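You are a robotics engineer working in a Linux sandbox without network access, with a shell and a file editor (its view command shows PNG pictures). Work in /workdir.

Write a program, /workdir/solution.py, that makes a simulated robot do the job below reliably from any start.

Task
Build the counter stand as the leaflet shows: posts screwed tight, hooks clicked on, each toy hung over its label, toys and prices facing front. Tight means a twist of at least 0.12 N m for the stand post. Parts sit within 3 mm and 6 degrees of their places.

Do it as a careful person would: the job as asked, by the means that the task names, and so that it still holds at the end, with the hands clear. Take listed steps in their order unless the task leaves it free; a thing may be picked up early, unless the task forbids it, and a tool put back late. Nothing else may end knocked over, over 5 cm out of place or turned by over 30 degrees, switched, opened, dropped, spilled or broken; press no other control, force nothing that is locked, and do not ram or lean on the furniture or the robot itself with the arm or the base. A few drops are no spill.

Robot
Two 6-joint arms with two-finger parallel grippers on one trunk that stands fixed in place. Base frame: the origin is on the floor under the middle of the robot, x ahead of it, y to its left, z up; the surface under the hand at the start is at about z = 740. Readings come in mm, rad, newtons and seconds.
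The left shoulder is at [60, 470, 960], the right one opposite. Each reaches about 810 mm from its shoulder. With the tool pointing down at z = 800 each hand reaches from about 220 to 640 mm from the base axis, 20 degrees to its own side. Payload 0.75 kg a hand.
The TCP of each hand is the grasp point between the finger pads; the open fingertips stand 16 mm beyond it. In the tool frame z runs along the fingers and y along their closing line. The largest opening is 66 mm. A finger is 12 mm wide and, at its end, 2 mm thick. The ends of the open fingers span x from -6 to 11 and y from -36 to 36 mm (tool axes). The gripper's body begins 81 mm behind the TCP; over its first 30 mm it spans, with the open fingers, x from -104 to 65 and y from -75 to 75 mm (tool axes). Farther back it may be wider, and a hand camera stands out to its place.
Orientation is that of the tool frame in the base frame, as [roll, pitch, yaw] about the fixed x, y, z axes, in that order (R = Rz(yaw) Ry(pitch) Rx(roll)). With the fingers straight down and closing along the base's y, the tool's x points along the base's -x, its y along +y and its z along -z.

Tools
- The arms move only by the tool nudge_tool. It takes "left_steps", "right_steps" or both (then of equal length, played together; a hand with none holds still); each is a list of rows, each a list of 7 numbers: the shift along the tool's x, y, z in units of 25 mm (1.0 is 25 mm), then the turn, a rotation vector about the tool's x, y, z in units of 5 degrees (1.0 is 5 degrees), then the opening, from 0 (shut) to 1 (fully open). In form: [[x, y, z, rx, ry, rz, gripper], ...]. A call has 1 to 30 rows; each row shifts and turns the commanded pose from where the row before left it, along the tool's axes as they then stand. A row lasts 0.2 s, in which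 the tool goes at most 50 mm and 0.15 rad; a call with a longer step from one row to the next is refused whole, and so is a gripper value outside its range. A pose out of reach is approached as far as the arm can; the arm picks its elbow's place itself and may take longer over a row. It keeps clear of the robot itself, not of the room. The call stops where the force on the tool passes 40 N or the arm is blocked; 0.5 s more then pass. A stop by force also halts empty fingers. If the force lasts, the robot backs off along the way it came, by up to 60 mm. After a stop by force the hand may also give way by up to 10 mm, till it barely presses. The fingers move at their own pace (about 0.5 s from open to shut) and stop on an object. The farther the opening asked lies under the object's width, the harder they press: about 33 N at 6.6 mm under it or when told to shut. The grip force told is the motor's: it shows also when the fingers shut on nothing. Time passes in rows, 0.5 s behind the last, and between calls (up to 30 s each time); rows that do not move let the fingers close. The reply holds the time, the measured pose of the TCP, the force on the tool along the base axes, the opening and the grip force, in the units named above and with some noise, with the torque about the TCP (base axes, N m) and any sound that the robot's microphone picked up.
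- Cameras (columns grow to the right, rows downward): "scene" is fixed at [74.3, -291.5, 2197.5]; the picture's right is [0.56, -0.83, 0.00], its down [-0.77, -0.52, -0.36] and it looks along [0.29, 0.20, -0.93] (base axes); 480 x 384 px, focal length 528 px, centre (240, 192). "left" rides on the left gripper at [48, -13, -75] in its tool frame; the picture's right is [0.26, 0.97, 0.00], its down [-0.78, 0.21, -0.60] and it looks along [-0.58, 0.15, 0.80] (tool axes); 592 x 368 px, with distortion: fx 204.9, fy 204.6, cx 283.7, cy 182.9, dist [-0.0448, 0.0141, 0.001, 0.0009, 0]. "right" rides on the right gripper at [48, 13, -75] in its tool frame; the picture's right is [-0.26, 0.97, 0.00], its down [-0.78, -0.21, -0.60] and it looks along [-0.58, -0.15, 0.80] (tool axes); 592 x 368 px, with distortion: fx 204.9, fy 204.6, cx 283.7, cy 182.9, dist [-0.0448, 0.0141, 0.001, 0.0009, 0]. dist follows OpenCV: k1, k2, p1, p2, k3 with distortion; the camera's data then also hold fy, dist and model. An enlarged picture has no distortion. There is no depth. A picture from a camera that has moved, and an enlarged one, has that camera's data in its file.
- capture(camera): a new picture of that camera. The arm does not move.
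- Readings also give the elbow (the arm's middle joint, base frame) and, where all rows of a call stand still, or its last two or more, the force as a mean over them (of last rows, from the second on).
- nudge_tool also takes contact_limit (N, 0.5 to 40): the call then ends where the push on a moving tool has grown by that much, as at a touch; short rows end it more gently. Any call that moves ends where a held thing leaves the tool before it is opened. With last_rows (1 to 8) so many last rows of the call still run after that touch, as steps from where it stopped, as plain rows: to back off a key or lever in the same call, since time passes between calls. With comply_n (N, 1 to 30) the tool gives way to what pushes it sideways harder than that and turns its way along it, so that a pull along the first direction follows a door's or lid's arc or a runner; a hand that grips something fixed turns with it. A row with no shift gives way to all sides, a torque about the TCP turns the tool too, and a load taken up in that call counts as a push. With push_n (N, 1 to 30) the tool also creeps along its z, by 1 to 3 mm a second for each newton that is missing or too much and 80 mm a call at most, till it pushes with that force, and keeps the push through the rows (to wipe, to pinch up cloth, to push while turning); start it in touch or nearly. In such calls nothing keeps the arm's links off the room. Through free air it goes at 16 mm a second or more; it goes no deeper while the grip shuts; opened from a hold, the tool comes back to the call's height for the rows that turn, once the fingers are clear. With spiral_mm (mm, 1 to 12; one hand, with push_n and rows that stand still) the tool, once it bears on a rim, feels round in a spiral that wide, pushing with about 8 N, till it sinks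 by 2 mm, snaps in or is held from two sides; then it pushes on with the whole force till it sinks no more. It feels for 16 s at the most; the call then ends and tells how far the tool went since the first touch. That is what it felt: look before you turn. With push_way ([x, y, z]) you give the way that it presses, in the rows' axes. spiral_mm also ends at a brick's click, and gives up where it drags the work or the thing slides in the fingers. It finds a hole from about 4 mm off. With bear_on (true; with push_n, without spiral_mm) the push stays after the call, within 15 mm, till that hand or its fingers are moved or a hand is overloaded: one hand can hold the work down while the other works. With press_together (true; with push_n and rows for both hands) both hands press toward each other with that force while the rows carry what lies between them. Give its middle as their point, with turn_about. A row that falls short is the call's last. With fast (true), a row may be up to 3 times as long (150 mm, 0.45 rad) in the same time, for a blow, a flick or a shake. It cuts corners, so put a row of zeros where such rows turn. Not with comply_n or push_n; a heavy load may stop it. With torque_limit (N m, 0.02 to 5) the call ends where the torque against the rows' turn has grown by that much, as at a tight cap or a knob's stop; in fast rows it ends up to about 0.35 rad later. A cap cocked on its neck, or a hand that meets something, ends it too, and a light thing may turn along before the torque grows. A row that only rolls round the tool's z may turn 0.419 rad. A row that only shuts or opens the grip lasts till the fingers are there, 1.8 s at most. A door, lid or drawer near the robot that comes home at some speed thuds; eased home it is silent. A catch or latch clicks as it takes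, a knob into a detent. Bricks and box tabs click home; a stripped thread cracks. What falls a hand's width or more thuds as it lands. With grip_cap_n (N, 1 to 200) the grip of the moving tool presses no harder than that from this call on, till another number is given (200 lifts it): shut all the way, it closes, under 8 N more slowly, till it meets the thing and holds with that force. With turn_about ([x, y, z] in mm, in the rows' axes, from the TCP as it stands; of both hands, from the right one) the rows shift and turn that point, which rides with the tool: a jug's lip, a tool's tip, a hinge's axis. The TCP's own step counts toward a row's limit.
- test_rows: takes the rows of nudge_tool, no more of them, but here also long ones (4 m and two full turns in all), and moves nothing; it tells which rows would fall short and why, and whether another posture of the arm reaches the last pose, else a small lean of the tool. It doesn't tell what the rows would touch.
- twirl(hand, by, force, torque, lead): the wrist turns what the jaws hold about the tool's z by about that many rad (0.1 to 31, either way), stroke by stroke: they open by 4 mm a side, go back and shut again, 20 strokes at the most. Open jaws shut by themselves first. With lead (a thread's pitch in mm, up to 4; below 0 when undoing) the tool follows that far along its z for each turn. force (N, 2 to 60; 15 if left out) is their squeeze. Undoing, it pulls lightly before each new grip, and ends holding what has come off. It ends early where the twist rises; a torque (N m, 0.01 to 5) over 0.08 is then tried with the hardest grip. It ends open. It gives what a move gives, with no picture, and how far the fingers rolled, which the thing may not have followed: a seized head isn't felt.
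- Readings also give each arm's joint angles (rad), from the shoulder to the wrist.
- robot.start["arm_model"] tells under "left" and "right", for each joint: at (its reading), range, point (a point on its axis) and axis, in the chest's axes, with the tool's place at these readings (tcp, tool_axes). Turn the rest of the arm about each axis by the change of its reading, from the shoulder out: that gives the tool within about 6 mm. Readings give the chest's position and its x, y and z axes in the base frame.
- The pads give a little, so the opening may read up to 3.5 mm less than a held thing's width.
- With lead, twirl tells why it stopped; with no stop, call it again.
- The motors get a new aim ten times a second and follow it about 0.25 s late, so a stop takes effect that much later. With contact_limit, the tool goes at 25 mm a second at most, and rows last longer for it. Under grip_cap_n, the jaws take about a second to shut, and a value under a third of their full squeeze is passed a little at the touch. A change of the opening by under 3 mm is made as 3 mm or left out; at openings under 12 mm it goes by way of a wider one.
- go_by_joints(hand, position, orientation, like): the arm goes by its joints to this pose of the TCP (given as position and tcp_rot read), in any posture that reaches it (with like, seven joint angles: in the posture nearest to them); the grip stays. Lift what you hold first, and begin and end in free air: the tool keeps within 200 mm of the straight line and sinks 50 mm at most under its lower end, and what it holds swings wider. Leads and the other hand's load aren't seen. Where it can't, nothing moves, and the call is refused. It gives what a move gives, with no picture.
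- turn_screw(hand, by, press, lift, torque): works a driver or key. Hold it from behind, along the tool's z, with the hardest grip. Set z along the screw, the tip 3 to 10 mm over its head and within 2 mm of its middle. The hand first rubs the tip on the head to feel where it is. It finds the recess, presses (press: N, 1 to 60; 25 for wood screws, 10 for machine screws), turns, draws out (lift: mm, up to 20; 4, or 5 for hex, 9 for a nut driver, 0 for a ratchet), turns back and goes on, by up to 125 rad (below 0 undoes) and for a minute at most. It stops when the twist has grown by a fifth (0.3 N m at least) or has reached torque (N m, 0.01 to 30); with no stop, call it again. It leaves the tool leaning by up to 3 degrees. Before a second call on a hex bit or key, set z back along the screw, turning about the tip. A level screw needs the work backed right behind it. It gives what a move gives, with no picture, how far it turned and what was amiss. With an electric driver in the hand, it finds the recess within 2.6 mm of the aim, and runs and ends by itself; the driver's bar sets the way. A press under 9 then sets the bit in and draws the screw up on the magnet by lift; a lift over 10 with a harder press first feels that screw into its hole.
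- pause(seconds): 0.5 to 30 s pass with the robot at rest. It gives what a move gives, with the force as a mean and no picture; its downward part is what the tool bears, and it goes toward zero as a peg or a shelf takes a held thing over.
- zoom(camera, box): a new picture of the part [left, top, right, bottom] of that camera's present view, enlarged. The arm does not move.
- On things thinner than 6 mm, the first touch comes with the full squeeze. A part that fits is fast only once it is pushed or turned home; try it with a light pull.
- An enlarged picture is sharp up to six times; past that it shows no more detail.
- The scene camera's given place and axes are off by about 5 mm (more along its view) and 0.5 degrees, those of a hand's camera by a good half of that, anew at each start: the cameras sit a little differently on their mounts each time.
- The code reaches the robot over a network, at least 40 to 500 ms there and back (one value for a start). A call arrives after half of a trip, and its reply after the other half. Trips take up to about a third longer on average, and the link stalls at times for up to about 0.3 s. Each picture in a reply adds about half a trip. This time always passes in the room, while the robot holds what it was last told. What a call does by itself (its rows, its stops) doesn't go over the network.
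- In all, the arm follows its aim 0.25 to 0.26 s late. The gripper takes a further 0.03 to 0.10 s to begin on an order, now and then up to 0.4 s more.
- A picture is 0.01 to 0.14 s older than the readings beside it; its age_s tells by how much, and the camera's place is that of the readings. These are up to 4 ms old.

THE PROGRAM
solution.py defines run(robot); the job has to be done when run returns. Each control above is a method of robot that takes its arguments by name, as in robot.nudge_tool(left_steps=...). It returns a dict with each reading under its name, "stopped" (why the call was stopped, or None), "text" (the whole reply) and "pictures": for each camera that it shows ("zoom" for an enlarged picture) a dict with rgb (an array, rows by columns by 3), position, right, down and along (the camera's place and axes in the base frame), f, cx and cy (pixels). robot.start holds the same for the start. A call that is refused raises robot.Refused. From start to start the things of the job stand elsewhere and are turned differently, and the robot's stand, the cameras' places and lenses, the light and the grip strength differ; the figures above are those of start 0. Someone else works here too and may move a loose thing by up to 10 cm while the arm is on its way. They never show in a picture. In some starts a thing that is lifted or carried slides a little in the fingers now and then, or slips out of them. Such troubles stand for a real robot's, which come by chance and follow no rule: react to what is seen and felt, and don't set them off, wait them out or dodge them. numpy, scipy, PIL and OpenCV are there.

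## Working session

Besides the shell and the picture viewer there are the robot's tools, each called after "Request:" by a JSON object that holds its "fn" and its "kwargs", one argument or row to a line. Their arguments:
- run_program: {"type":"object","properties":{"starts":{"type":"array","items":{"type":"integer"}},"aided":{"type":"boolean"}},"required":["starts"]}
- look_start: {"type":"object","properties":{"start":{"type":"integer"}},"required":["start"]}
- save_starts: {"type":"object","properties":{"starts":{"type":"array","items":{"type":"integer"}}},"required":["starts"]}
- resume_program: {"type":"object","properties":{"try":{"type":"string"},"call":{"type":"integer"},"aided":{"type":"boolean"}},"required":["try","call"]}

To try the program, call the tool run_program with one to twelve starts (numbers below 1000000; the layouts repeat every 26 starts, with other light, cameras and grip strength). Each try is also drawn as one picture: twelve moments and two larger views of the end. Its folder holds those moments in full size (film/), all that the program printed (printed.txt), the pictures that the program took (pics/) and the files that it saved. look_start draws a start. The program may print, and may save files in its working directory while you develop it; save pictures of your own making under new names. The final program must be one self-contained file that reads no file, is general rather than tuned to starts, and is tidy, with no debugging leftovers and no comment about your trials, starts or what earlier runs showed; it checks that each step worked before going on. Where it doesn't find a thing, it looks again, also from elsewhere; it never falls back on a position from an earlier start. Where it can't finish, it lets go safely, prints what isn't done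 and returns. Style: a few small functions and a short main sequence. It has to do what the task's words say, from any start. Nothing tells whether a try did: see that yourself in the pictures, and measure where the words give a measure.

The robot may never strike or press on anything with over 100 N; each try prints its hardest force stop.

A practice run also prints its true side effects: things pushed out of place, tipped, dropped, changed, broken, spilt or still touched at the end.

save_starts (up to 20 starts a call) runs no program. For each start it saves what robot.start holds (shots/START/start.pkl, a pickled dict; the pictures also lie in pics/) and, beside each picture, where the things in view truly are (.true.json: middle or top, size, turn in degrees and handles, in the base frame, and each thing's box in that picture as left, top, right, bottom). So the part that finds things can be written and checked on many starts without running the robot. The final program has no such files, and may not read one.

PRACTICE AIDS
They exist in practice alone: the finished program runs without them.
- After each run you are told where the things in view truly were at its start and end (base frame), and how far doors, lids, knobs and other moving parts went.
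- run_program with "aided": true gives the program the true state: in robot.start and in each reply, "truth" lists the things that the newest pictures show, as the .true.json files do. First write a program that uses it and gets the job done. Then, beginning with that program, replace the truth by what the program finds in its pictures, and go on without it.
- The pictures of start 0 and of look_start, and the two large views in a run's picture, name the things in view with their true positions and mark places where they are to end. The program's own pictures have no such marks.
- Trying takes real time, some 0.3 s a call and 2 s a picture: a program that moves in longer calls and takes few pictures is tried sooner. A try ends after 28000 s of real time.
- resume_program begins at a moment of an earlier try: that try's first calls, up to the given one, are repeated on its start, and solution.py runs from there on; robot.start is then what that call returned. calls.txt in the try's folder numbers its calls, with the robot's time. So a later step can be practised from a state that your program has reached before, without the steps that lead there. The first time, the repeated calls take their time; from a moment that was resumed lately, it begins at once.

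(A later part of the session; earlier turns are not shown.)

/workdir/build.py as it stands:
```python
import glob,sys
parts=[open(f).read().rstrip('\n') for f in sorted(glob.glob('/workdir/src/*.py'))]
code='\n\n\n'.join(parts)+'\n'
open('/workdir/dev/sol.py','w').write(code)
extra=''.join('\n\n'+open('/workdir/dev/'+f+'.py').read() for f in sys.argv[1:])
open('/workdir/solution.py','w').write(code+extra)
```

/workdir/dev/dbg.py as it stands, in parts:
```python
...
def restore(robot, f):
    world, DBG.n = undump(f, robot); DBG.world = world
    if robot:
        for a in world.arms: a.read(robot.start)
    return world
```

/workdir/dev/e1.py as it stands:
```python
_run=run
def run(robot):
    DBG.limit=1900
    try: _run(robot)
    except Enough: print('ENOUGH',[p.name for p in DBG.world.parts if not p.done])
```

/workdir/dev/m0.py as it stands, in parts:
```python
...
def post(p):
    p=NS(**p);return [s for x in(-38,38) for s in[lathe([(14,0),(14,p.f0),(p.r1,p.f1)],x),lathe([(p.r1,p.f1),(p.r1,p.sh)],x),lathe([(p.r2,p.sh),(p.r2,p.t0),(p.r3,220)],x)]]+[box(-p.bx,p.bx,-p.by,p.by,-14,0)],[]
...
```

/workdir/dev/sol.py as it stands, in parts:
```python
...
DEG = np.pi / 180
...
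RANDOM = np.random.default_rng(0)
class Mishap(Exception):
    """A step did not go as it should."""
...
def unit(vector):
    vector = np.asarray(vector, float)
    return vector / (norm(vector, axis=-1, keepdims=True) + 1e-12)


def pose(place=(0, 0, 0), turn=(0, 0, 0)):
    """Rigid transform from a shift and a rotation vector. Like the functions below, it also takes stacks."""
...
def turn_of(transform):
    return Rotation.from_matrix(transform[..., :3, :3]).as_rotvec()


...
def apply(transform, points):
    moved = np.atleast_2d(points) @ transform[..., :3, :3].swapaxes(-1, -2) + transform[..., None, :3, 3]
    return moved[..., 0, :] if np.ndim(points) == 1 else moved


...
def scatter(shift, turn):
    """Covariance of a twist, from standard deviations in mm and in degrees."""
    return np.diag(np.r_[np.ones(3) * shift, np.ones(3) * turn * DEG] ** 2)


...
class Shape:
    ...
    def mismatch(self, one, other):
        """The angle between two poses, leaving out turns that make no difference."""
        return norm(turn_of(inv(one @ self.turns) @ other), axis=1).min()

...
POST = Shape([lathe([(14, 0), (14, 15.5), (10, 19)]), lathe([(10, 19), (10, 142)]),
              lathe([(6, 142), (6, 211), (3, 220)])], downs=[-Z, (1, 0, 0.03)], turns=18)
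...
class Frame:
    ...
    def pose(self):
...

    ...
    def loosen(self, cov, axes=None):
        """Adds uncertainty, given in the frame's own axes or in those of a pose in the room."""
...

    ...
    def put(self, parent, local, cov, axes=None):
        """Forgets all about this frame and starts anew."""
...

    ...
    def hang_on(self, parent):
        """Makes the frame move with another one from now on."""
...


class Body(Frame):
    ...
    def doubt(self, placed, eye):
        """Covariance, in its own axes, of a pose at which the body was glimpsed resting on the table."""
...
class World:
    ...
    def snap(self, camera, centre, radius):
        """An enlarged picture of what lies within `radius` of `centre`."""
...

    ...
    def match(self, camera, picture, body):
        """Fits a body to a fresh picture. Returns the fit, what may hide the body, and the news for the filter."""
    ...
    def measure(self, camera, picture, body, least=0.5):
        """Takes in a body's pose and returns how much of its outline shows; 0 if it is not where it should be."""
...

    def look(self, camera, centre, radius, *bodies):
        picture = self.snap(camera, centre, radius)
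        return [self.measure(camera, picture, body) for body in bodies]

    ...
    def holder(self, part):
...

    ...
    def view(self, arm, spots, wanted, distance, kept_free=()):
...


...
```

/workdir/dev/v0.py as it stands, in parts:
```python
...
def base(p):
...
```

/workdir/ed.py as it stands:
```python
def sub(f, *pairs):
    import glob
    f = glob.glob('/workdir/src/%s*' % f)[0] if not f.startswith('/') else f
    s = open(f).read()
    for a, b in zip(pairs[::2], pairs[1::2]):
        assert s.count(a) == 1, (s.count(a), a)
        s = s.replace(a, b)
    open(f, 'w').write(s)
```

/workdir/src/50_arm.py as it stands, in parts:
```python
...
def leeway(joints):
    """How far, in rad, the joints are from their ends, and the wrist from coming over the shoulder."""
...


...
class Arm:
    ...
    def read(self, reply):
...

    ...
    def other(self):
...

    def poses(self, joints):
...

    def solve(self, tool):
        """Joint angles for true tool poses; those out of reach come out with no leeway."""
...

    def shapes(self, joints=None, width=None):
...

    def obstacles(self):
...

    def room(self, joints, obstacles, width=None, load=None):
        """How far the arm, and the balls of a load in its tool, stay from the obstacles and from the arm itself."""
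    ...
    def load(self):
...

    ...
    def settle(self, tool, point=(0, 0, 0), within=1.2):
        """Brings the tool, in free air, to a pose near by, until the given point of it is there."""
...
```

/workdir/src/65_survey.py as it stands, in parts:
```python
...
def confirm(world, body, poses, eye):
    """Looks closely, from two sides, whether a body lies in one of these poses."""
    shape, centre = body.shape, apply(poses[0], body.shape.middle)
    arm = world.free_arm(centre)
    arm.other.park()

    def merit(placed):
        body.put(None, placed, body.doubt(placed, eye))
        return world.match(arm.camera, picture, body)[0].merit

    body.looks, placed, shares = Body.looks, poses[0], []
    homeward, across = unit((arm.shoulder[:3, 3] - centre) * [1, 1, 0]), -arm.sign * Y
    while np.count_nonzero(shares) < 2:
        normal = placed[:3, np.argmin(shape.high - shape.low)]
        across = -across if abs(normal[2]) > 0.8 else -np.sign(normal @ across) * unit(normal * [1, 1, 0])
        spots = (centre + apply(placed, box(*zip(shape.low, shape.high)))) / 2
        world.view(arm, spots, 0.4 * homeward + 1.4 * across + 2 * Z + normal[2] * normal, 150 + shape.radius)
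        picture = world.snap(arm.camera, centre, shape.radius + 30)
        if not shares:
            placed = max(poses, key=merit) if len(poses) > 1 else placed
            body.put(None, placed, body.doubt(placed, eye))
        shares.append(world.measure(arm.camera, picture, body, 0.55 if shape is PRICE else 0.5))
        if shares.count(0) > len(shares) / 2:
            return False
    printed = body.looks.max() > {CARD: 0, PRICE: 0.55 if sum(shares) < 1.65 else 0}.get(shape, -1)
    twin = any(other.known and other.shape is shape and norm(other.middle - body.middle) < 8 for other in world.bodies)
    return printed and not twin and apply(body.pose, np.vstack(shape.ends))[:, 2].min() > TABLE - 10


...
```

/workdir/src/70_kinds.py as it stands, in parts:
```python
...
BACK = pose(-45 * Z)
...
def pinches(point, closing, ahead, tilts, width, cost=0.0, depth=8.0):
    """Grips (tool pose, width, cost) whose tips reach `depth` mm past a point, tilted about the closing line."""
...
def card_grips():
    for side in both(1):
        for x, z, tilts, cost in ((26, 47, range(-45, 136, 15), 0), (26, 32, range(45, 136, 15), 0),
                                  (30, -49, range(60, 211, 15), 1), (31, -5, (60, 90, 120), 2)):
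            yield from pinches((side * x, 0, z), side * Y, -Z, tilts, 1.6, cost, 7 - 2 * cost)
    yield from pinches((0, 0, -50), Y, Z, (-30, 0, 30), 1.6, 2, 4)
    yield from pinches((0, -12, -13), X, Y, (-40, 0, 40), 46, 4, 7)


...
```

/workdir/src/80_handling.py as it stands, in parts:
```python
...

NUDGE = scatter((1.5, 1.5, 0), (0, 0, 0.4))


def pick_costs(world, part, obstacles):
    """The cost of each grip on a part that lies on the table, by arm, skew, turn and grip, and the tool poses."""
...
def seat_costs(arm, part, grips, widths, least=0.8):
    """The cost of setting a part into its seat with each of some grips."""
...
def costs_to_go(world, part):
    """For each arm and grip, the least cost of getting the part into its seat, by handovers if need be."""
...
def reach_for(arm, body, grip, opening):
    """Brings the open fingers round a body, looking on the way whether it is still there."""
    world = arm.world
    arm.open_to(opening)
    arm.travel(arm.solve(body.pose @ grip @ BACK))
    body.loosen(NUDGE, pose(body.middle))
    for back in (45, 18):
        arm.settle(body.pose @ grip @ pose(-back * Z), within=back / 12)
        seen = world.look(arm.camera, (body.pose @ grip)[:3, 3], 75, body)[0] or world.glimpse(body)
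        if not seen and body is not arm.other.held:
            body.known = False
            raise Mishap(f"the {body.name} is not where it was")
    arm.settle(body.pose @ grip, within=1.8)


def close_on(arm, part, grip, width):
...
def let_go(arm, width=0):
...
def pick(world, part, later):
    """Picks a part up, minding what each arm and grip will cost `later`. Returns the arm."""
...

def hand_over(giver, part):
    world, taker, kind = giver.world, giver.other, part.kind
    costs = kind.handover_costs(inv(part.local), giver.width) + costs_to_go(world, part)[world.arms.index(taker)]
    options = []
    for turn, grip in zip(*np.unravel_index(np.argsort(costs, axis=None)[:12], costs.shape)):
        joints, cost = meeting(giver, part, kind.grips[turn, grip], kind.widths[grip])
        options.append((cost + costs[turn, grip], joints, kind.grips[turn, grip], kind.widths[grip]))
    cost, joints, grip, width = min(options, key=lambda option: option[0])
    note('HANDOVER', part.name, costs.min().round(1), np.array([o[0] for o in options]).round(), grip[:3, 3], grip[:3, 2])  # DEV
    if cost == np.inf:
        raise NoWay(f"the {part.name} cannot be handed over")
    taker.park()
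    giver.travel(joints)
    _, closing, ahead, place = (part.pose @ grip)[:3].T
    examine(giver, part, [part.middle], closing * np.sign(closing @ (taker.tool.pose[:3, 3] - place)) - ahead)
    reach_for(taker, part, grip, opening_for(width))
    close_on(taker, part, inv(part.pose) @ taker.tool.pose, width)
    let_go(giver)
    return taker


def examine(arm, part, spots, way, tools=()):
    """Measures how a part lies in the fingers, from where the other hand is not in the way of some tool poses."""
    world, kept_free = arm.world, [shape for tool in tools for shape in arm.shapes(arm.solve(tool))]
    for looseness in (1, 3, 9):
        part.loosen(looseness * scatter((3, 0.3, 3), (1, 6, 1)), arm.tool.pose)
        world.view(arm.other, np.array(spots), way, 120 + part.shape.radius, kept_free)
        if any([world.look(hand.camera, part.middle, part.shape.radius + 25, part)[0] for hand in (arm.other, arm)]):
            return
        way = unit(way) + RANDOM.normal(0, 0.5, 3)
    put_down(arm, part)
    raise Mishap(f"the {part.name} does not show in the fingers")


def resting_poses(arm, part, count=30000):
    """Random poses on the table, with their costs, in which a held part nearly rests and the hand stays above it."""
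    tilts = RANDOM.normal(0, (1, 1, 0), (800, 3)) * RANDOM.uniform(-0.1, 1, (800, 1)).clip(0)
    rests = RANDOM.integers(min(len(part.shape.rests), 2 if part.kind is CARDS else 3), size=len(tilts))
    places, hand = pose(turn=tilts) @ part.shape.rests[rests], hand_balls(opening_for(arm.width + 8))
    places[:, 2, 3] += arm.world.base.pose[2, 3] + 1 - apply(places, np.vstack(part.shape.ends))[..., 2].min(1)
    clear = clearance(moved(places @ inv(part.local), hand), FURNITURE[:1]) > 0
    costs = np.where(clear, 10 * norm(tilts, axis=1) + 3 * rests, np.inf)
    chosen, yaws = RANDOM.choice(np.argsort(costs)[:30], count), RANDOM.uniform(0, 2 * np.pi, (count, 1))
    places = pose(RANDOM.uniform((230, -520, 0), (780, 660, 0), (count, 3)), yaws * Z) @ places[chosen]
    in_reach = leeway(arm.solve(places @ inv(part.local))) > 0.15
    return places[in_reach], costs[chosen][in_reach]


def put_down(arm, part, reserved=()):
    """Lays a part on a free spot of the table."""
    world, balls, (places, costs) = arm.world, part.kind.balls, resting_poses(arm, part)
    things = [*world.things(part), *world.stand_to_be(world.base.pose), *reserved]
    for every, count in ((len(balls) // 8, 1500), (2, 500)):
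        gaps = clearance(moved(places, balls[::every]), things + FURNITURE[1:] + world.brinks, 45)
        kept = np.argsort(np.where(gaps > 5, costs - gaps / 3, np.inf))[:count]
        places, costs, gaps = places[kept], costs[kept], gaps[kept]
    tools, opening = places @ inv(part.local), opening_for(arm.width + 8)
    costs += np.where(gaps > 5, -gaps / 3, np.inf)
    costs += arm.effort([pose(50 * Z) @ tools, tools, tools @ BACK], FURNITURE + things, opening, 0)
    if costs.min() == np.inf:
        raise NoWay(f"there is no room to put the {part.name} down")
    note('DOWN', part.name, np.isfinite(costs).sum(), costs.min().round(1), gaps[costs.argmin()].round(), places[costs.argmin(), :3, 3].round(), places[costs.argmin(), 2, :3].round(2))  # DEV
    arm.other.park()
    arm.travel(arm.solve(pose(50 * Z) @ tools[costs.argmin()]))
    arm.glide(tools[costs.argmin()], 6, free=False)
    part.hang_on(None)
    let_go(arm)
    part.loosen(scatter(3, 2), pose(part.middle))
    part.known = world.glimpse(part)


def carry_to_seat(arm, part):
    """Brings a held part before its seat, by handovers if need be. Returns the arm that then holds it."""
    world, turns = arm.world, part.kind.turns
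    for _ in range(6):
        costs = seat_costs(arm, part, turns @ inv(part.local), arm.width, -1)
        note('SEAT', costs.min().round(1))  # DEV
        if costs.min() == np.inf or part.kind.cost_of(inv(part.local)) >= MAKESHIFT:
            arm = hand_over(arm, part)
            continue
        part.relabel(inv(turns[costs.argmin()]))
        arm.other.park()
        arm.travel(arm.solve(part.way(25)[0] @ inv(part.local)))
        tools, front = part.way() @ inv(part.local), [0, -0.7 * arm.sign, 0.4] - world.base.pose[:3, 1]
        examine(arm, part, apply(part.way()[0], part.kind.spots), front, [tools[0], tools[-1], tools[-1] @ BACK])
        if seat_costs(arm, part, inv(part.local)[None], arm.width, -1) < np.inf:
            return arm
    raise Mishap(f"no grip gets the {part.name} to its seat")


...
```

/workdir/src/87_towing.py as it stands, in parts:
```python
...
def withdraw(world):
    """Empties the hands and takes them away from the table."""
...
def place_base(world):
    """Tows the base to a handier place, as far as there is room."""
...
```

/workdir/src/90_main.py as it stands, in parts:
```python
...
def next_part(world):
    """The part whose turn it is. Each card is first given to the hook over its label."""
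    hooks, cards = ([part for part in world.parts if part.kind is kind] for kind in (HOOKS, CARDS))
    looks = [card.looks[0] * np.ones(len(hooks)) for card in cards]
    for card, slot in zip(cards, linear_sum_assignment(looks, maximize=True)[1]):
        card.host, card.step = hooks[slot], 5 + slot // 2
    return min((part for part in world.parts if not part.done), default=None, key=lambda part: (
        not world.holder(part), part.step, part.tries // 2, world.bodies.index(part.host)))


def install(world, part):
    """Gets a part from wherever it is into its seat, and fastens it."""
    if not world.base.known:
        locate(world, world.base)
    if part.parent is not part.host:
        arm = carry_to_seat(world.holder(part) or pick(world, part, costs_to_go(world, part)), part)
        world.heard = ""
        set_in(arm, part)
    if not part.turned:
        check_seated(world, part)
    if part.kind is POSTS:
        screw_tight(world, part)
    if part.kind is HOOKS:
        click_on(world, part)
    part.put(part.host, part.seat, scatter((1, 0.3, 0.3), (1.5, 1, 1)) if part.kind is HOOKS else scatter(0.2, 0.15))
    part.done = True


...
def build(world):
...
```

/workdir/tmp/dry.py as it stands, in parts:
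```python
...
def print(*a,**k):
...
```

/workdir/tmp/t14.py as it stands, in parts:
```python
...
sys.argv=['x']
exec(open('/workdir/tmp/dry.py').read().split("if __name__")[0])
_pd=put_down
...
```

```bash
cd /workdir && cat > tmp/e.py <<'E'
from ed import sub
sub('60','''    def look(self, camera, centre, radius, *bodies):''','''    def choose(self, camera, picture, body, guesses):
        """Puts a body at that one of some guesses (the arguments of its `put`) which fits a fresh picture best."""
        def merit(guess):
            body.put(*guess)
            return self.match(camera, picture, body)[0].merit

        body.put(*(max(guesses, key=merit) if len(guesses) > 1 else guesses[0]))

    def look(self, camera, centre, radius, *bodies):''')
sub('65','''
    def merit(placed):
        body.put(None, placed, body.doubt(placed, eye))
        return world.match(arm.camera, picture, body)[0].merit

    body.looks''','''    body.looks''',
'''            placed = max(poses, key=merit) if len(poses) > 1 else placed
            body.put(None, placed, body.doubt(placed, eye))
''','''            world.choose(arm.camera, picture, body, [(None, guess, body.doubt(guess, eye)) for guess in poses])
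            placed = body.pose
''')
sub('70','(30, -49, range(60, 211, 15), 1)','(30, -49, range(90, 211, 15), 1)')
s=open('src/80_handling.py').read()
a=s.index('def examine('); b=s.index('def resting_poses')
s=s[:a]+'''def examine(arm, part, spots, way, tools=()):
    """Measures how a part lies in the fingers, from where the other hand is not in the way of some tool poses.

    Returns whether it lies about as it was believed to.
    """
    world, camera, radius, believed = arm.world, arm.other.camera, part.shape.radius, part.local
    kept_free = [shape for tool in tools for shape in arm.shapes(arm.solve(tool))]
    part.loosen(scatter((3, 0.3, 3), (1, 6, 1)), arm.tool.pose)
    for widely in (False, True, True):
        world.view(arm.other, np.array(spots), way, 120 + radius + 40 * widely, kept_free)
        picture = world.snap(camera, part.middle, 25 + radius * (1 + widely))
        if widely:
            world.choose(camera, picture, part, [(arm.tool, swung, SLIP, arm.tool.pose) for swung in SWINGS @ believed])
        if world.measure(camera, picture, part):
            world.look(arm.camera, part.middle, 25 + radius, part)
            return part.shape.mismatch(believed, part.local) < 20 * DEG
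        part.local, spots, way = believed, [*spots, part.middle], unit(way) + RANDOM.normal(0, 0.5, 3)
    put_down(arm, part)
    raise Mishap(f"the {part.name} does not show in the fingers")


'''+s[b:]
open('src/80_handling.py','w').write(s)
sub('80','''NUDGE = scatter((1.5, 1.5, 0), (0, 0, 0.4))
''','''NUDGE = scatter((1.5, 1.5, 0), (0, 0, 0.4))
SLIP = scatter((7, 1.5, 7), (6, 9, 6))
SWINGS = pose(10 * Z, np.arange(-100, 101, 20)[:, None] * DEG * Y) @ pose(-10 * Z)
''',
'''        part.local, spots, way = believed, [*spots, part.middle], unit(way) + RANDOM.normal(0, 0.5, 3)
''','''        part.local = believed
        spots, way = [*spots, part.middle], unit(way) + RANDOM.normal(0, 0.5, 3)
''',
'''    examine(giver, part, [part.middle], closing * np.sign(closing @ (taker.tool.pose[:3, 3] - place)) - ahead)
''','''    if not examine(giver, part, [part.middle], closing * np.sign(closing @ (taker.tool.pose[:3, 3] - place)) - ahead):
        return giver
''',
'''def hand_over(giver, part):
''','''def hand_over(giver, part):
    """Passes a part to the other hand, unless it turns out to have swung. Returns the arm that then holds it."""
''',
'''    part.hang_on(None)
    let_go(arm)
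    part.loosen(scatter(3, 2), pose(part.middle))
''','''    part.put(None, part.pose, scatter(4, 3), pose(part.middle))
    let_go(arm)
''',
'''        examine(arm, part, apply(part.way()[0], part.kind.spots), front, [tools[0], tools[-1], tools[-1] @ BACK])
        if seat_costs(arm, part, inv(part.local)[None], arm.width, -1) < np.inf:
''','''        steady = examine(arm, part, apply(part.way()[0], part.kind.spots), front, [*tools[[0, -1]], tools[-1] @ BACK])
        if steady and seat_costs(arm, part, inv(part.local)[None], arm.width, -1) < np.inf:
''',
'''    for _ in range(6):
        costs = seat''','''    for _ in range(7):
        costs = seat''',
'''            raise Mishap(f"the {body.name} is not where it was")
    arm.settle(body.pose @ grip''','''            raise Mishap(f"the {body.name} is not where it was")
        if norm(turn_of(inv(arm.tool.pose) @ body.pose @ grip)) > 25 * DEG:
            raise Mishap(f"the {body.name} lies another way round")
    arm.settle(body.pose @ grip''')
sub('90','''        not world.holder(part), part.step, part.tries // 2, world.bodies.index(part.host)))''','''        part.step, not world.holder(part), part.tries // 2, world.bodies.index(part.host)))''',
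'''    if part.parent is not part.host:
        arm = carry_to_seat(world.holder(part) or pick(world, part, costs_to_go(world, part)), part)
''','''    if any(arm.held not in (None, part) for arm in world.arms):
        withdraw(world)
    if part.parent is not (host := part.host):
        arm = carry_to_seat(world.holder(part) or pick(world, part, costs_to_go(world, part)), part)
        if next_part(world) is not part or part.host is not host:
            raise Mishap("the card belongs on another hook")
''')
E
python tmp/e.py 2>&1 || PYTHONPATH=. python tmp/e.py; cat tmp/dry.py; cat dev/fake.py | head -80
```

```text
# offline dry run with perfect execution: dry.py STATEFILE...
exec(open('/workdir/tmp/h.py').read())
import time
V=os.environ.get('V','MISHAP')
import re
class D: n=0; hand=0; tow=0; log=[]
def note(*a):
    if a[0]=='HANDOVER': D.log.append('H')
    if a[0]=='TOW': D.log.append('T')
    if a[0]=='ASIDE': D.log.append(' A:'+a[1][:4])
    if a[0]=='SWING': D.log.append('s%d'%a[2])
    if a[0]=='INSTALL': D.log.append(' '+a[1][:2])
    if re.search(V,str(a[0])): print('   ',D.n,*a,flush=True)
def checkpoint(*a): pass
def _follow(s,path,*a,**k):
    D.n+=1; s.joints=s.goal=np.array(path[-1])
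    for link,bend in zip(s.links,bends(s.joints)): link.joint=bend
Arm.follow=_follow
def _grip(s,o):
    D.n+=1; s.opening=float(o); s.width=s.opening if o else sys._getframe(1).f_locals.get('width',0)*1.0
    s.moment=[0,0,.1]; s.squeeze=float(os.environ.get('SQ',22))
Arm.grip=_grip
def _look(s,c,ce,r,*b): D.n+=1; return [1]*len(b)
World.look=_look; World.glimpse=lambda s,b:_look(s,0,0,0,b); World.call=lambda *a,**k:None; World.snap=lambda *a:None; World.measure=lambda *a:1
def find(w,bodies):
    D.n+=25
    for b in bodies: b.known=True
    return True
Frame.loosen=lambda *a:None
def _press(s,*a): s.world.heard+='snap'
Arm.press=_press
_route=Arm.route
def _r(s,g):
    try: return _route(s,g)
    except NoWay:
        e=np.array([s.joints,g]); o=s.world.obstacles(s); nm={id(v):k for k,v in _named().items()}
        near=[[nm.get(id(x[0])) for x in o if s.room(q,[x],load=s.load())<20] for q in e]
        print('      ROUTE',s.side,[sys._getframe(k).f_code.co_name for k in (2,3,4)],s.held and s.held.name,s.room(e,o,load=s.load()),leeway(e),near,s.poses(e)[6][:,:3,3].round().tolist()); dump((s.world,s,g),'/workdir/tmp/route_%s_%d.pkl'%(f,D.n)); raise
Arm.route=_r
_print=print
def print(*a,**k):
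    if a[0]!='Mishap:': _print(*a,**k)
if __name__=='__main__':
  for f in sys.argv[1:]:
    w=restore(None,f if '/' in f else '/workdir/tmp/seen/%s.pkl'%f); D.n=0; D.log=[]; t=time.time()
    for p,st in zip(w.parts,[2,2,3,4,4,4,4,5,5,6,6,7,7,7,7,8]): p.turned=0; p.step=st; p.home=p.host.home@p.seat
    if not hasattr(w,'brinks'): w.brinks=[(BRINK, facing((-a * c, -b * c, 0), Z, (a, b, 0))) for a, b, c in pickle.load(open('/workdir/tmp/brinks.pkl','rb')).get(int(f),[])]
    a=topdown(w); b0=w.base.pose
    build(w)
    print(f,b0[:2,3].round(),round(turn_of(b0)[2]/DEG),'->',w.base.pose[:2,3].round(),round(turn_of(w.base.pose)[2]/DEG),D.n,'calls %.0fs'%(time.time()-t),''.join(D.log),'NOT DONE',[p.name for p in w.parts if not p.done],flush=True)
    cv2.imwrite('/workdir/tmp/dry_%s.png'%f.split('/')[-1],np.hstack([a,topdown(w)]))
import pickle,numpy as np,sys,os
sys.path.insert(0,'/workdir')
import solution as S
class Fake:
    Refused=KeyError
    def __init__(s,n):
        s.start=pickle.load(open(f'/workdir/shots/{n}/start.pkl','rb'));s.r=dict(s.start)
    def T(s,k): return S.pose(s.r[k+'_position'],S.Rotation.from_euler('xyz',s.r[k+'_tcp_rot']).as_rotvec())
    def set(s,k,T): s.r[k+'_position']=T[:3,3];s.r[k+'_tcp_rot']=S.Rotation.from_matrix(T[:3,:3]).as_euler('xyz');return s.r
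    def nudge_tool(s,**a):
        for k in('left','right'):
            T=s.T(k)
            for r in a.get(k+'_steps',[]):
                r=np.array(r);assert S.norm(r[:3])<=2 and S.norm(r[3:6])*5*S.DEG<=.15,r
                T=T@S.pose(r[:3]*25,r[3:6]*5*S.DEG);s.r[k+'_width']=r[6]*66
            s.set(k,T)
        return s.r
    def go_by_joints(s,hand,position,orientation,like): s.r[hand+'_position']=position;s.r[hand+'_tcp_rot']=orientation;return s.r
    def zoom(s,camera,box):
        p=dict(s.start['pictures'][camera])
        if camera!='scene':
            T=s.T(camera)@[a for a in S.DBG.world.arms if a.side==camera][0].camera.told
            p.update(right=T[:3,0],down=T[:3,1],along=T[:3,2],position=T[:3,3])
        return dict(text='',pictures=dict(zoom=p))
if __name__=='__main__':
    os.makedirs('/workdir/tmp/fake',exist_ok=True);os.chdir('/workdir/tmp/fake');S.run(Fake(5))
```

```bash
cd /workdir && grep -c SWINGS src/80*; sed -i 's/DBG.limit=1900/DBG.limit=2600/' dev/e1.py && python build.py dbg x e1 && time ./dry 12 17 19 0 13 11 16 21 23 25
```

```text
2
12 [541.  59.] -18 -> [449. 140.] -11 1201 calls 165s  A:toy TTT A:barTTTTTTTTTTTTT A:headTTTT pos36s23 pos18s7 ba ho ho hoH hoH to toHH toHH toHH pr pr pr prH he NOT DONE []
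  M there is no room to put the bar down
      2   M no hand gets at the hook
     13   M no hand gets at the toy card
17 [539. 126.] 90 -> [527. 138.] 90 889 calls 156s  A:head A:bar A:bar A:pric A:toy  A:hook A:hookT A:hookTTTTTTTTTTTTTTTTTTT pos25s6 pos36s18 ba hoH hoH hoH hoH to to to to to to to to to to to to to NOT DONE ['toy card', 'toy card', 'toy card', 'to
      7   M no hand gets at the toy card
19 [528.   8.] 87 -> [518.  24.] 82 859 calls 156s TT A:post A:head A:bar A:toy TTTTTTTTTTTTTTTTTT pos36s13 pos36s15 ba ho ho ho hoH toH to to to to to to to NOT DONE ['toy card', 'toy card', 'toy card', 'price holder', 'price holder', 'price holder'
      4   M no hand gets at the base
No hand gets at the foot of a post, so it may not be quite tight.
      2   M no hand gets at the base
      7   M no hand gets at the header
0 [602. 137.] -90 -> [661. 125.] -97 1432 calls 133s  A:bar A:hookTTTTTTTTTTTTTTTTTTT A:hookTTT pos13s5 poHs6s0 baHH hoH hoH hoH hoHH toHH toHH toHH toH prH prH prH prHTT he he he he he he he NOT DONE ['header']
      7   M no hand gets at the header
13 [550. -32.] -88 -> [552. 166.] -97 1082 calls 43s  A:toy  pos23s10 poHs27s7 baH hoH ho ho ho to to toH toH pr pr pr prTTTTTTTTTTTTTTTTTTTT he he he he he he he NOT DONE ['header']
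11 [490.  97.] -90 -> [490.  97.] -90 892 calls 41s  pos36s17 pos24s10 ba hoH hoH ho ho toHH toHH to toH prH pr pr pr he NOT DONE []
16 [567.  49.] -94 -> [507.  39.] -90 1182 calls 45s  pos23s9 poHs20s8 baH hoH hoH ho ho to toHH toH toH prH prH pr prTTTTTTTTTTTTTTTTTTTT he NOT DONE []
21 [535. -47.] -90 -> [502. -64.] -90 1158 calls 45s  pos23s9 poHs30s12 baH hoH ho ho ho toHH toH toH toH prH pr pr prHHTTTTTTTTTTTTTTTTTT he NOT DONE []
23 [544.  35.] -92 -> [531.  71.] -89 1183 calls 44s  A:hook pos26s11 poHs24s10 baH hoH ho hoHH hoH to to toH toH prH prH pr prTTTTTTTTTTTTTTTTTTTT he NOT DONE []
25 [496.  71.] -87 -> [496.  71.] -87 894 calls 40s  pos23s15 pos24s7 ba hoH ho ho ho to toHH toH toH prH prH pr pr he NOT DONE []
real	7m22.446s
user	13m59.773s
sys	0m23.362s
```

```bash
cd /workdir && cat > tmp/t1.py <<'E'
import os,sys
os.environ['V']='TOW|MISHAP|ASIDE'
src=open('/workdir/tmp/dry.py').read().replace('build(w)','place_base(w)')
exec(src)
E
timeout 40 python tmp/t1.py 19 | head -20
```

```text
    0 TOW [27, 25, 29, 27, 27, 29, 31] 86 -4.3 [528.2    7.62] 87
    12 TOWED 5 131 [585.77  26.82] 67 [531.22  39.24] 86
    13 TOW [25, 25, 25, 25, 29, 29, 31] 85 -3.9 [531.22  39.24] 86
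    24 TOWED 6 156 [603.06  38.86] 63 [540.7  94.7] 85
    25 ASIDE post [579.85 288.76 866.38]
    39 ASIDE header [254.72  40.78 771.09]
    53 ASIDE bar [390.26 -27.59 767.79]
    68 ASIDE toy card [458.53 283.29 752.8 ]
    84 TOW [23, 21, 21, 23, 25, 25, 25] 45 -6.0 [540.7  94.7] 85
    95 TOWED 7 176 [608.59   1.85] 62 [557.39  99.26] 82
    96 TOW [12, 12, 10, 23, 25, 25, 25] 44 -3.0 [557.39  99.26] 82
    108 TOWED 3 70 [513.43  56.49] 74 [560.1   91.08] 84
```

```bash
cd /workdir && PYTHONPATH=. python -c "
from ed import sub
sub('87','(inv(base.pose) @ arm.tool.pose - tools[-1])','(inv(base.pose) @ arm.tool.pose - tools[0])')" && python build.py dbg x e1 && time ./dry 12 17 19 0 13 16 21 23
```

```text
      6   M no hand gets at the base
No hand gets at the foot of a post, so it may not be quite tight.
12 [541.  59.] -18 -> [566.  72.] -65 1136 calls 150s  A:toy TTTTTTTTTTTTTTTTTTTTTTT pos36s15 poHs9s1 baH hoH hoH ho ho to toHH to toH pr pr pr pr he NOT DONE []
  M there is no room to put the bar down
      2   M no hand gets at the hook
17 [539. 126.] 90 -> [490.  87.] -79 1098 calls 105s  A:head A:bar A:bar A:pric A:toy  A:hook A:hookTT A:toy T A:hookTTTTTTT pos36s18 pos21s6 ba hoH hoH ho ho to toHH to toH prH pr prH pr he NOT DONE []
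19 [528.   8.] 87 -> [462.   9.] -79 1014 calls 102s T A:head A:barTTTTTTTT pos36s15 poHs29s13 baH ho ho ho hoH to toH toH toH prH pr pr pr he NOT DONE []
0 [602. 137.] -90 -> [473.  -5.] -102 937 calls 57s  A:bar A:hookTTT pos30s13 pos36s16 baH ho ho ho hoH toHH to toH toH prH pr pr pr he NOT DONE []
13 [550. -32.] -88 -> [495.  62.] -82 921 calls 41s  A:toy  pos23s10 poHs27s7 baH hoH ho ho ho to to toH toH pr pr pr prTTTT he NOT DONE []
16 [567.  49.] -94 -> [528.  77.] -80 955 calls 44s  pos23s9 poHs20s8 baH hoH hoH ho ho to toHH toH toH prH prH pr prT he NOT DONE []
21 [535. -47.] -90 -> [508. -29.] -98 951 calls 47s  pos23s9 poHs30s12 baH hoH ho ho ho toHH toH toH toH prH pr pr prHHT he NOT DONE []
23 [544.  35.] -92 -> [509.  33.] -79 955 calls 47s  A:hook pos26s11 poHs24s10 baH hoH ho hoHH hoH to to toH toH prH prH pr prT he NOT DONE []
real	5m1.779s
user	9m30.526s
sys	0m17.277s
```

```bash
cd /workdir && timeout 200 python tmp/t1.py 12 | head -50
```

```text
    0 ASIDE toy card [534.72 273.99 753.11]
    15 TOW [6, 14, 10, 14, 8, 25, 25] 17 -5.5 [541.47  59.45] -18
    26 TOWED 5 101 [513.12 130.15] -31 [513.68 129.28] -31
    27 TOW [25, 25, 25, 27, 27, 27, 27] 12 inf [513.68 129.28] -31
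    27 MISHAP no hand gets at the base [22.0, 65.9]
    29 TOW [25, 25, 25, 27, 27, 27, 27] 12 inf [513.68 129.28] -31
    29 MISHAP no hand gets at the base [22.0, 65.9]
    30 TOW [0, 2, 4, 6, 6, 8, 6] 36 -7.3 [513.68 129.28] -31
    41 TOWED 7 163 [611.72 119.21] -55 [615.4  111.96] -55
    42 TOW [8, 8, 8, 10, 12, 14, 14] 29 -4.5 [615.4  111.96] -55
    53 TOWED 6 159 [657.5  200.51] -74 [658.46 224.07] -74
    54 TOW [12, 16, 16, 16, 18, 27, 25] 22 -1.8 [658.46 224.07] -74
    65 TOWED 5 139 [645.83 337.81] -71 [645.66 361.69] -72
    66 TOW [27, 27, 29, 29, 4, 2, 0] 18 inf [645.66 361.69] -72
    66 MISHAP no hand gets at the base [22.0, 65.9]
    68 TOW [27, 27, 29, 29, 4, 2, 0] 18 inf [645.66 361.69] -72
    68 MISHAP no hand gets at the base [22.0, 65.9]
    69 TOW [6, 4, 4, 0, 4, 2, 0] 24 -3.1 [645.66 361.69] -72
    80 TOWED 4 112 [676.41 306.89] -84 [676.37 279.18] -86
    81 TOW [2, 0, 0, 30, 0, 0, 30] 18 0.2 [676.37 279.18] -86
    92 TOWED 3 104 [674.54 209.43] -90 [669.48 178.78] -91
    93 TOW [28, 0, 30, 30, 23, 23, 27] 14 -2.1 [669.48 178.78] -91
    104 TOWED 4 126 [641.25  87.78] -88 [635.49  58.23] -89
    105 TOW [19, 21, 23, 25, 28, 30, 28] 10 inf [635.49  58.23] -89
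    105 MISHAP no hand gets at the base [22.0, 65.9]
    107 TOW [19, 21, 23, 25, 28, 30, 28] 10 inf [635.49  58.23] -89
    107 MISHAP no hand gets at the base [22.0, 65.9]
    108 TOW [20, 18, 18, 20, 8, 10, 4] 19 -3.5 [635.49  58.23] -89
    119 TOWED 5 94 [620.22 133.31] -81 [623.51 143.85] -81
    120 TOW [4, 6, 2, 24, 26, 26, 20] 14 -5.9 [623.51 143.85] -81
    131 TOWED 7 46 [599.44  86.24] -77 [604.07 107.8 ] -79
    132 TOW [24, 28, 21, 25, 25, 27, 26] 7 -2.0 [604.07 107.8 ] -79
    143 TOWED 2 61 [587.24  80.27] -72 [587.7   60.31] -72
    144 TOW [20, 21, 25, 25, 27] 5 -1.2 [587.7   60.31] -72
    155 TOWED 1 29 [576.13  72.13] -68 [578.9   84.97] -70
    156 TOW [26, 21, 25, 25, 25] 5 -1.3 [578.9   84.97] -70
    167 TOWED 1 37 [571.39  68.98] -67 [573.41  53.59] -66
    168 TOW [12, 21, 25, 25, 27] 5 -1.3 [573.41  53.59] -66
    179 TOWED 1 39 [576.26  75.66] -68 [578.62  87.91] -70
    180 TOW [26, 23, 25, 23, 27] 5 -1.3 [578.62  87.91] -70
    191 TOWED 1 37 [571.14  71.91] -66 [573.2   56.57] -66
    192 TOW [20, 23, 25, 23, 27] 5 -1.3 [573.2   56.57] -66
    203 TOWED 1 27 [560.51  67.17] -63 [562.03  77.19] -64
    204 TOW [6, 21, 25, 25, 27] 5 -1.3 [562.03  77.19] -64
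    215 TOWED 1 29 [574.38  75.55] -68 [576.38  64.4 ] -68
    216 TOW [22, 21, 25, 25, 27] 5 -1.3 [576.38  64.4 ] -68
    227 TOWED 1 20 [564.04  66.07] -64 [566.14  72.35] -65
12 [541.  59.] -18 -> [566.  72.] -65 228 calls 104s  A:toy TTTTTTTTTTTTTTTTTTTTTTT NOT DONE ['post', 'post', 'bar', 'hook', 'hook', 'hook', 'hook', 'toy card', 'toy card', 'toy card', 'toy card', 'price holder', 'price holder', 'price holder', 'price holder', 'header']
```

View /workdir/tmp/dry_12.png

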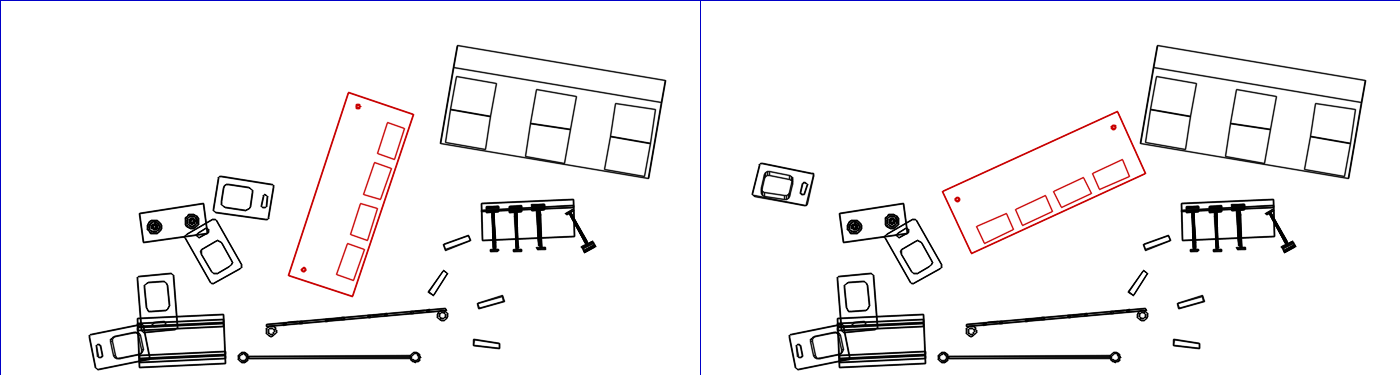

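```bash
cd /workdir && cat > tmp/t2.py <<'E'
exec(open('/workdir/tmp/h.py').read())
w=restore(None,'/workdir/tmp/seen/12.pkl')
base=w.base; base.local=pose((513.7,129.3,base.pose[2,3]),-31*DEG*Z); post=w.parts[1]
for tilt in (25,30,36,40,45,60):
    grips=np.array([g for g,_,_ in pinches(8*Z,Y,X,[tilt],8,depth=5)])
    tools=base.pose@post.seat@np.vstack(POST.turns[:,None]@grips)
    for arm in w.arms:
        j=arm.solve(tools); l=leeway(j); lb=leeway(arm.solve(tools@BACK)); k=np.argsort(-l)[:4]
        print(tilt,arm.side,l[k],lb[k],arm.room(j[k],w.obstacles(base,post),25),j[k[0]])
E
python tmp/t2.py
```

```text
25 left [-0.04 -0.06 -0.06 -0.07] [-0.04 -0.14  0.13  0.12] [-35.55  -2.74  -2.74 -35.55] [-0.57  1.21  0.96  2.98  0.18  0.06]
25 right [-0.35 -0.35 -0.35 -0.35] [-0.35 -0.35 -0.35 -0.35] [-1.08 30.   -8.23 24.1 ] [ 0.94  1.51  0.2  -1.17  1.44 -1.48]
30 left [-0.06 -0.06 -0.07 -0.07] [0.14 0.14 0.13 0.13] [-22.77   6.57 -22.77   6.57] [-0.46  1.26  0.78 -1.36  0.4  -1.66]
30 right [-0.35 -0.35 -0.35 -0.35] [-0.35 -0.35 -0.35 -0.35] [ 7.6  30.    1.81 30.  ] [ 0.93  1.49  0.2  -1.08  1.43 -1.51]
36 left [-0.01 -0.04 -0.07 -0.08] [-0.15 -0.17  0.15  0.14] [13.19 -7.21 -7.21 13.19] [-0.57  1.21  0.79  0.06  0.21 -0.16]
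36 right [-0.35 -0.35 -0.35 -0.35] [-0.35 -0.35 -0.35 -0.35] [18.57 30.   14.28 30.  ] [ 0.92  1.47  0.2  -0.97  1.43 -1.55]
40 left [-0.02 -0.03 -0.12 -0.15] [-0.03 -0.01  0.14  0.13] [ 3.21 13.19 -1.09 -0.82] [-0.57  1.22  0.75  0.03  0.31  3.01]
40 right [-0.35 -0.35 -0.35 -0.35] [-0.35 -0.35 -0.35 -0.35] [26.14 30.   22.74 30.  ] [ 0.91  1.45  0.2  -0.9   1.43 -1.58]
45 left [-0.07 -0.13 -0.35 -0.35] [-0.02  0.16  0.1   0.09] [13.49 10.75 12.05 11.98] [-0.57  1.27  0.61  0.01  0.5   3.03]
45 right [-0.35 -0.35 -0.35 -0.35] [-0.35 -0.35 -0.35 -0.35] [30. 30. 30. 30.] [ 0.89  1.44  0.2  -0.81  1.43 -1.62]
60 left [-0.35 -0.35 -0.35 -0.35] [-0.35 -0.35 -0.35 -0.35] [12.07 11.78 12.87 12.49] [-0.57  1.41  0.2   0.01  1.01  3.12]
60 right [-0.35 -0.35 -0.35 -0.35] [-0.35 -0.35 -0.35 -0.35] [26.92 25.84 27.13 26.17] [ 0.84  1.39  0.2  -0.54  1.46 -1.72]
```

```bash
cd /workdir && python -c "
import pickle
s=pickle.load(open('shots/0/start.pkl','rb'))
m=s['arm_model']['left']
print(m if not isinstance(m,dict) else {k:v for k,v in m.items()})" | cut -c1-1800
```

```text
{'at': [0.70267, 0.11711, 0.0, 1.56259, 0.00105, 1.48353, 0.69988], 'range': [[-3.05433, 3.05433], [-1.81514, 1.22173], [0.0, 0.0], [0.03491, 3.10669], [-3.05433, 3.05433], [-1.8326, 2.19911], [-3.05433, 3.05433]], 'point': [[60.0, 470.0, -48.0], [60.0, 470.0, 0.0], [60.0, 470.0, 0.0], [131.9, 409.1, 291.0], [283.6, 280.6, 269.3], [359.5, 216.4, 258.4], [357.7, 217.8, 153.7]], 'axis': [[0.0, 0.0, -1.0], [0.6463, 0.7631, 0.0], [0.0, 0.0, 0.0], [0.6463, 0.7631, 0.0], [-0.7586, 0.6425, 0.1087], [0.6462, 0.7632, -0.001], [0.0171, -0.0132, 0.9998]], 'slides': [False, False, False, False, False, False, False], 'tcp': [356.1, 219.0, 58.7], 'tool_axes': [[-0.9999, 0.0018, 0.0163], [0.002, 0.9999, 0.0132], [-0.0163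, 0.0132, -0.9998]]}
```

```bash
cd /workdir && PYTHONPATH=. python -c "
from ed import sub
sub('87','3 * (plans[:, -2:].sum(1) % 2) + np.interp(reach, (700, 770, 771), (0, 3, 999))','5 * (np.diff(plans[:, -2:]).sum(1) % 2) + np.interp(reach, (690, 750, 751), (0, 4, 999))',
'(30, 36, 45, 60, 75, 90)','(30, 36, 40, 45, 60, 75, 90)')" && python build.py dbg x e1 && (timeout 250 python tmp/t1.py 12 > tmp/d1.txt & timeout 250 python tmp/t1.py 17 19 > tmp/d2.txt; wait; cat tmp/d1.txt tmp/d2.txt | cut -c1-150)
```

```text
    0 TOW [26, 30, 30, 0, 6, 4, 4] 46 -7.1 [541.47  59.45] -18
    11 TOWED 7 143 [656.3   17.72] -26 [665.77  15.74] -28
    12 TOW [14, 20, 18, 16, 18, 24, 24] 53 -7.0 [665.77  15.74] -28
    23 TOWED 7 122 [568.9  31.7] -11 [576.33  28.82] -11
    24 TOW [30, 2, 0, 2, 6, 10, 6] 46 -6.9 [576.33  28.82] -11
    35 TOWED 7 149 [677.07  34.28] -28 [684.99  32.28] -29
    36 TOW [8, 6, 10, 10, 10, 6, 6] 38 -5.7 [684.99  32.28] -29
    47 TOWED 7 156 [724.69 105.4 ] -56 [729.49  93.92] -56
    48 TOW [12, 10, 12, 14, 12, 14, 14] 32 -0.6 [729.49  93.92] -56
    59 TOWED 2 68 [733.54 133.04] -62 [734.61 149.34] -63
    60 TOW [14, 12, 14, 14, 16, 16, 16] 29 1.7 [734.61 149.34] -63
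    71 TOWED 2 75 [733.02 196.02] -66 [733.18 221.12] -68
    72 TOW [14, 16, 16, 16, 18, 14, 16] 26 -4.8 [733.18 221.12] -68
    83 TOWED 7 193 [687.82 382.01] -63 [685.12 406.95] -64
    84 TOW [18, 16, 16, 16, 16, 14, 14] 18 -6.8 [685.12 406.95] -64
    95 TOWED 7 195 [621.66 562.29] -58 [614.31 585.5 ] -58
    96 TOW [14, 14, 12, 12, 21, 23, 23] 10 -3.6 [614.31 585.5 ] -58
    107 TOWED 4 123 [604.68 678.27] -64 [594.99 704.57] -63
    108 TOW [23, 25, 23, 23, 27, 23] 6 -5.0 [594.99 704.57] -63
    119 TOWED 6 141 [510.23 725.89] -85 [507.39 745.77] -83
12 [541.  59.] -18 -> [507. 746.] -83 120 calls 104s TTTTTTTTTT NOT DONE ['post', 'post', 'bar', 'hook', 'hook', 'hook', 'hook', 'toy card', 'toy card
    0 ASIDE header [314.14  64.94 770.9 ]
    15 ASIDE bar [429.88 116.76 766.81]
    23 MISHAP there is no room to put the bar down [np.float64(3.5), 65.9]
    25 ASIDE bar [  30.   253.5 1124.5]
    31 ASIDE price holder [361.11  40.65 754.03]
    45 ASIDE hook [598.91 -82.38 750.2 ]
    45 MISHAP no hand gets at the hook [25.0, 65.9]
    47 ASIDE hook [598.91 -82.38 750.2 ]
    47 MISHAP no hand gets at the hook [25.0, 65.9]
    48 TOW [29, 27, 8, 8, 10, 10, 8] 42 -2.4 [539.32 126.03] 90
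    58 TOWED 2 57 [557.91 146.25] 82 [559.78 155.32] 81
    59 ASIDE hook [598.91 -82.38 750.2 ]
    74 TOW [10, 8, 12, 8, 8, 8, 8] 43 -6.6 [559.78 155.32] 81
    86 TOWED 7 159 [464.75 143.07] 55 [466.49 142.07] 56
    87 TOW [8, 8, 8, 10, 6, 6, 8] 34 -7.3 [466.49 142.07] 56
    98 TOWED 7 165 [403.19 195.81] 28 [403.73 195.21] 28
    99 TOW [27, 27, 27, 23, 27, 25, 27] 27 -6.6 [403.73 195.21] 28
    110 TOWED 7 165 [438.45 124.85] 0 [448.12 128.2 ] 0
    111 TOW [23, 25, 23, 25, 23, 25, 23] 21 -6.2 [448.12 128.2 ] 0
    122 TOWED 7 184 [373.06  54.04] -26 [365.67  48.84] -28
    123 TOW [6, 4, 4, 4, 6, 8, 6] 13 -7.1 [365.67  48.84] -28
    134 TOWED 7 167 [457.11  57.95] -56 [458.51  54.57] -56
    135 TOW [8, 8, 10, 6, 6, 6] 6 -6.4 [458.51  54.57] -56
    146 TOWED 6 138 [520.18  79.3 ] -80 [520.49  68.53] -80
17 [539. 126.] 90 -> [520.  69.] -80 147 calls 93s  A:head A:bar A:bar A:pric A:hook A:hookT A:hookTTTTTT NOT DONE ['post', 'post', 'bar', 'hook', 'ho
    0 ASIDE header [254.72  40.78 771.09]
    15 ASIDE bar [390.26 -27.59 767.79]
    30 ASIDE toy card [458.53 283.29 752.8 ]
    46 TOW [27, 25, 29, 27, 23, 25, 25] 46 -5.8 [528.2    7.62] 87
    57 TOWED 7 157 [601.5   -7.96] 60 [597.08 -25.93] 59
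    58 TOW [6, 6, 6, 10, 4, 6, 6] 36 -7.1 [597.08 -25.93] 59
    70 TOWED 7 167 [570.79  49.33] 31 [576.89  52.9 ] 31
    71 TOW [8, 8, 8, 8, 10, 10, 12] 29 -7.0 [576.89  52.9 ] 31
    83 TOWED 7 171 [497.26 124.61] 6 [488.3  121.59] 7
    84 TOW [8, 10, 25, 23, 25, 23, 23] 22 -2.5 [488.3  121.59] 7
    95 TOWED 2 48 [471.9  146.66] -1 [465.16 145.53] 0
    96 TOW [25, 25, 25, 23, 23, 23, 23] 22 -5.4 [465.16 145.53] 0
    107 TOWED 7 175 [390.4   75.07] -25 [385.13  70.73] -27
    108 TOW [6, 27, 29, 29, 4, 4, 4] 13 -1.6 [385.13  70.73] -27
    119 TOWED 1 28 [396.01  76.78] -31 [400.54  73.74] -32
    120 TOW [29, 27, 29, 31, 29, 8, 6] 12 -3.0 [400.54  73.74] -32
    132 TOWED 5 139 [433.51   0.07] -49 [452.02 -16.08] -50
    133 TOW [10, 10, 8, 8, 8, 6, 6] 7 -7.3 [452.02 -16.08] -50
    145 TOWED 7 156 [512.31  37.58] -77 [513.15  27.18] -78
19 [528.   8.] 87 -> [513.  27.] -78 146 calls 55s  A:head A:bar A:toy TTTTTTTT NOT DONE ['post', 'post', 'bar', 'hook', 'hook', 'hook', 'hook', 'toy 
```

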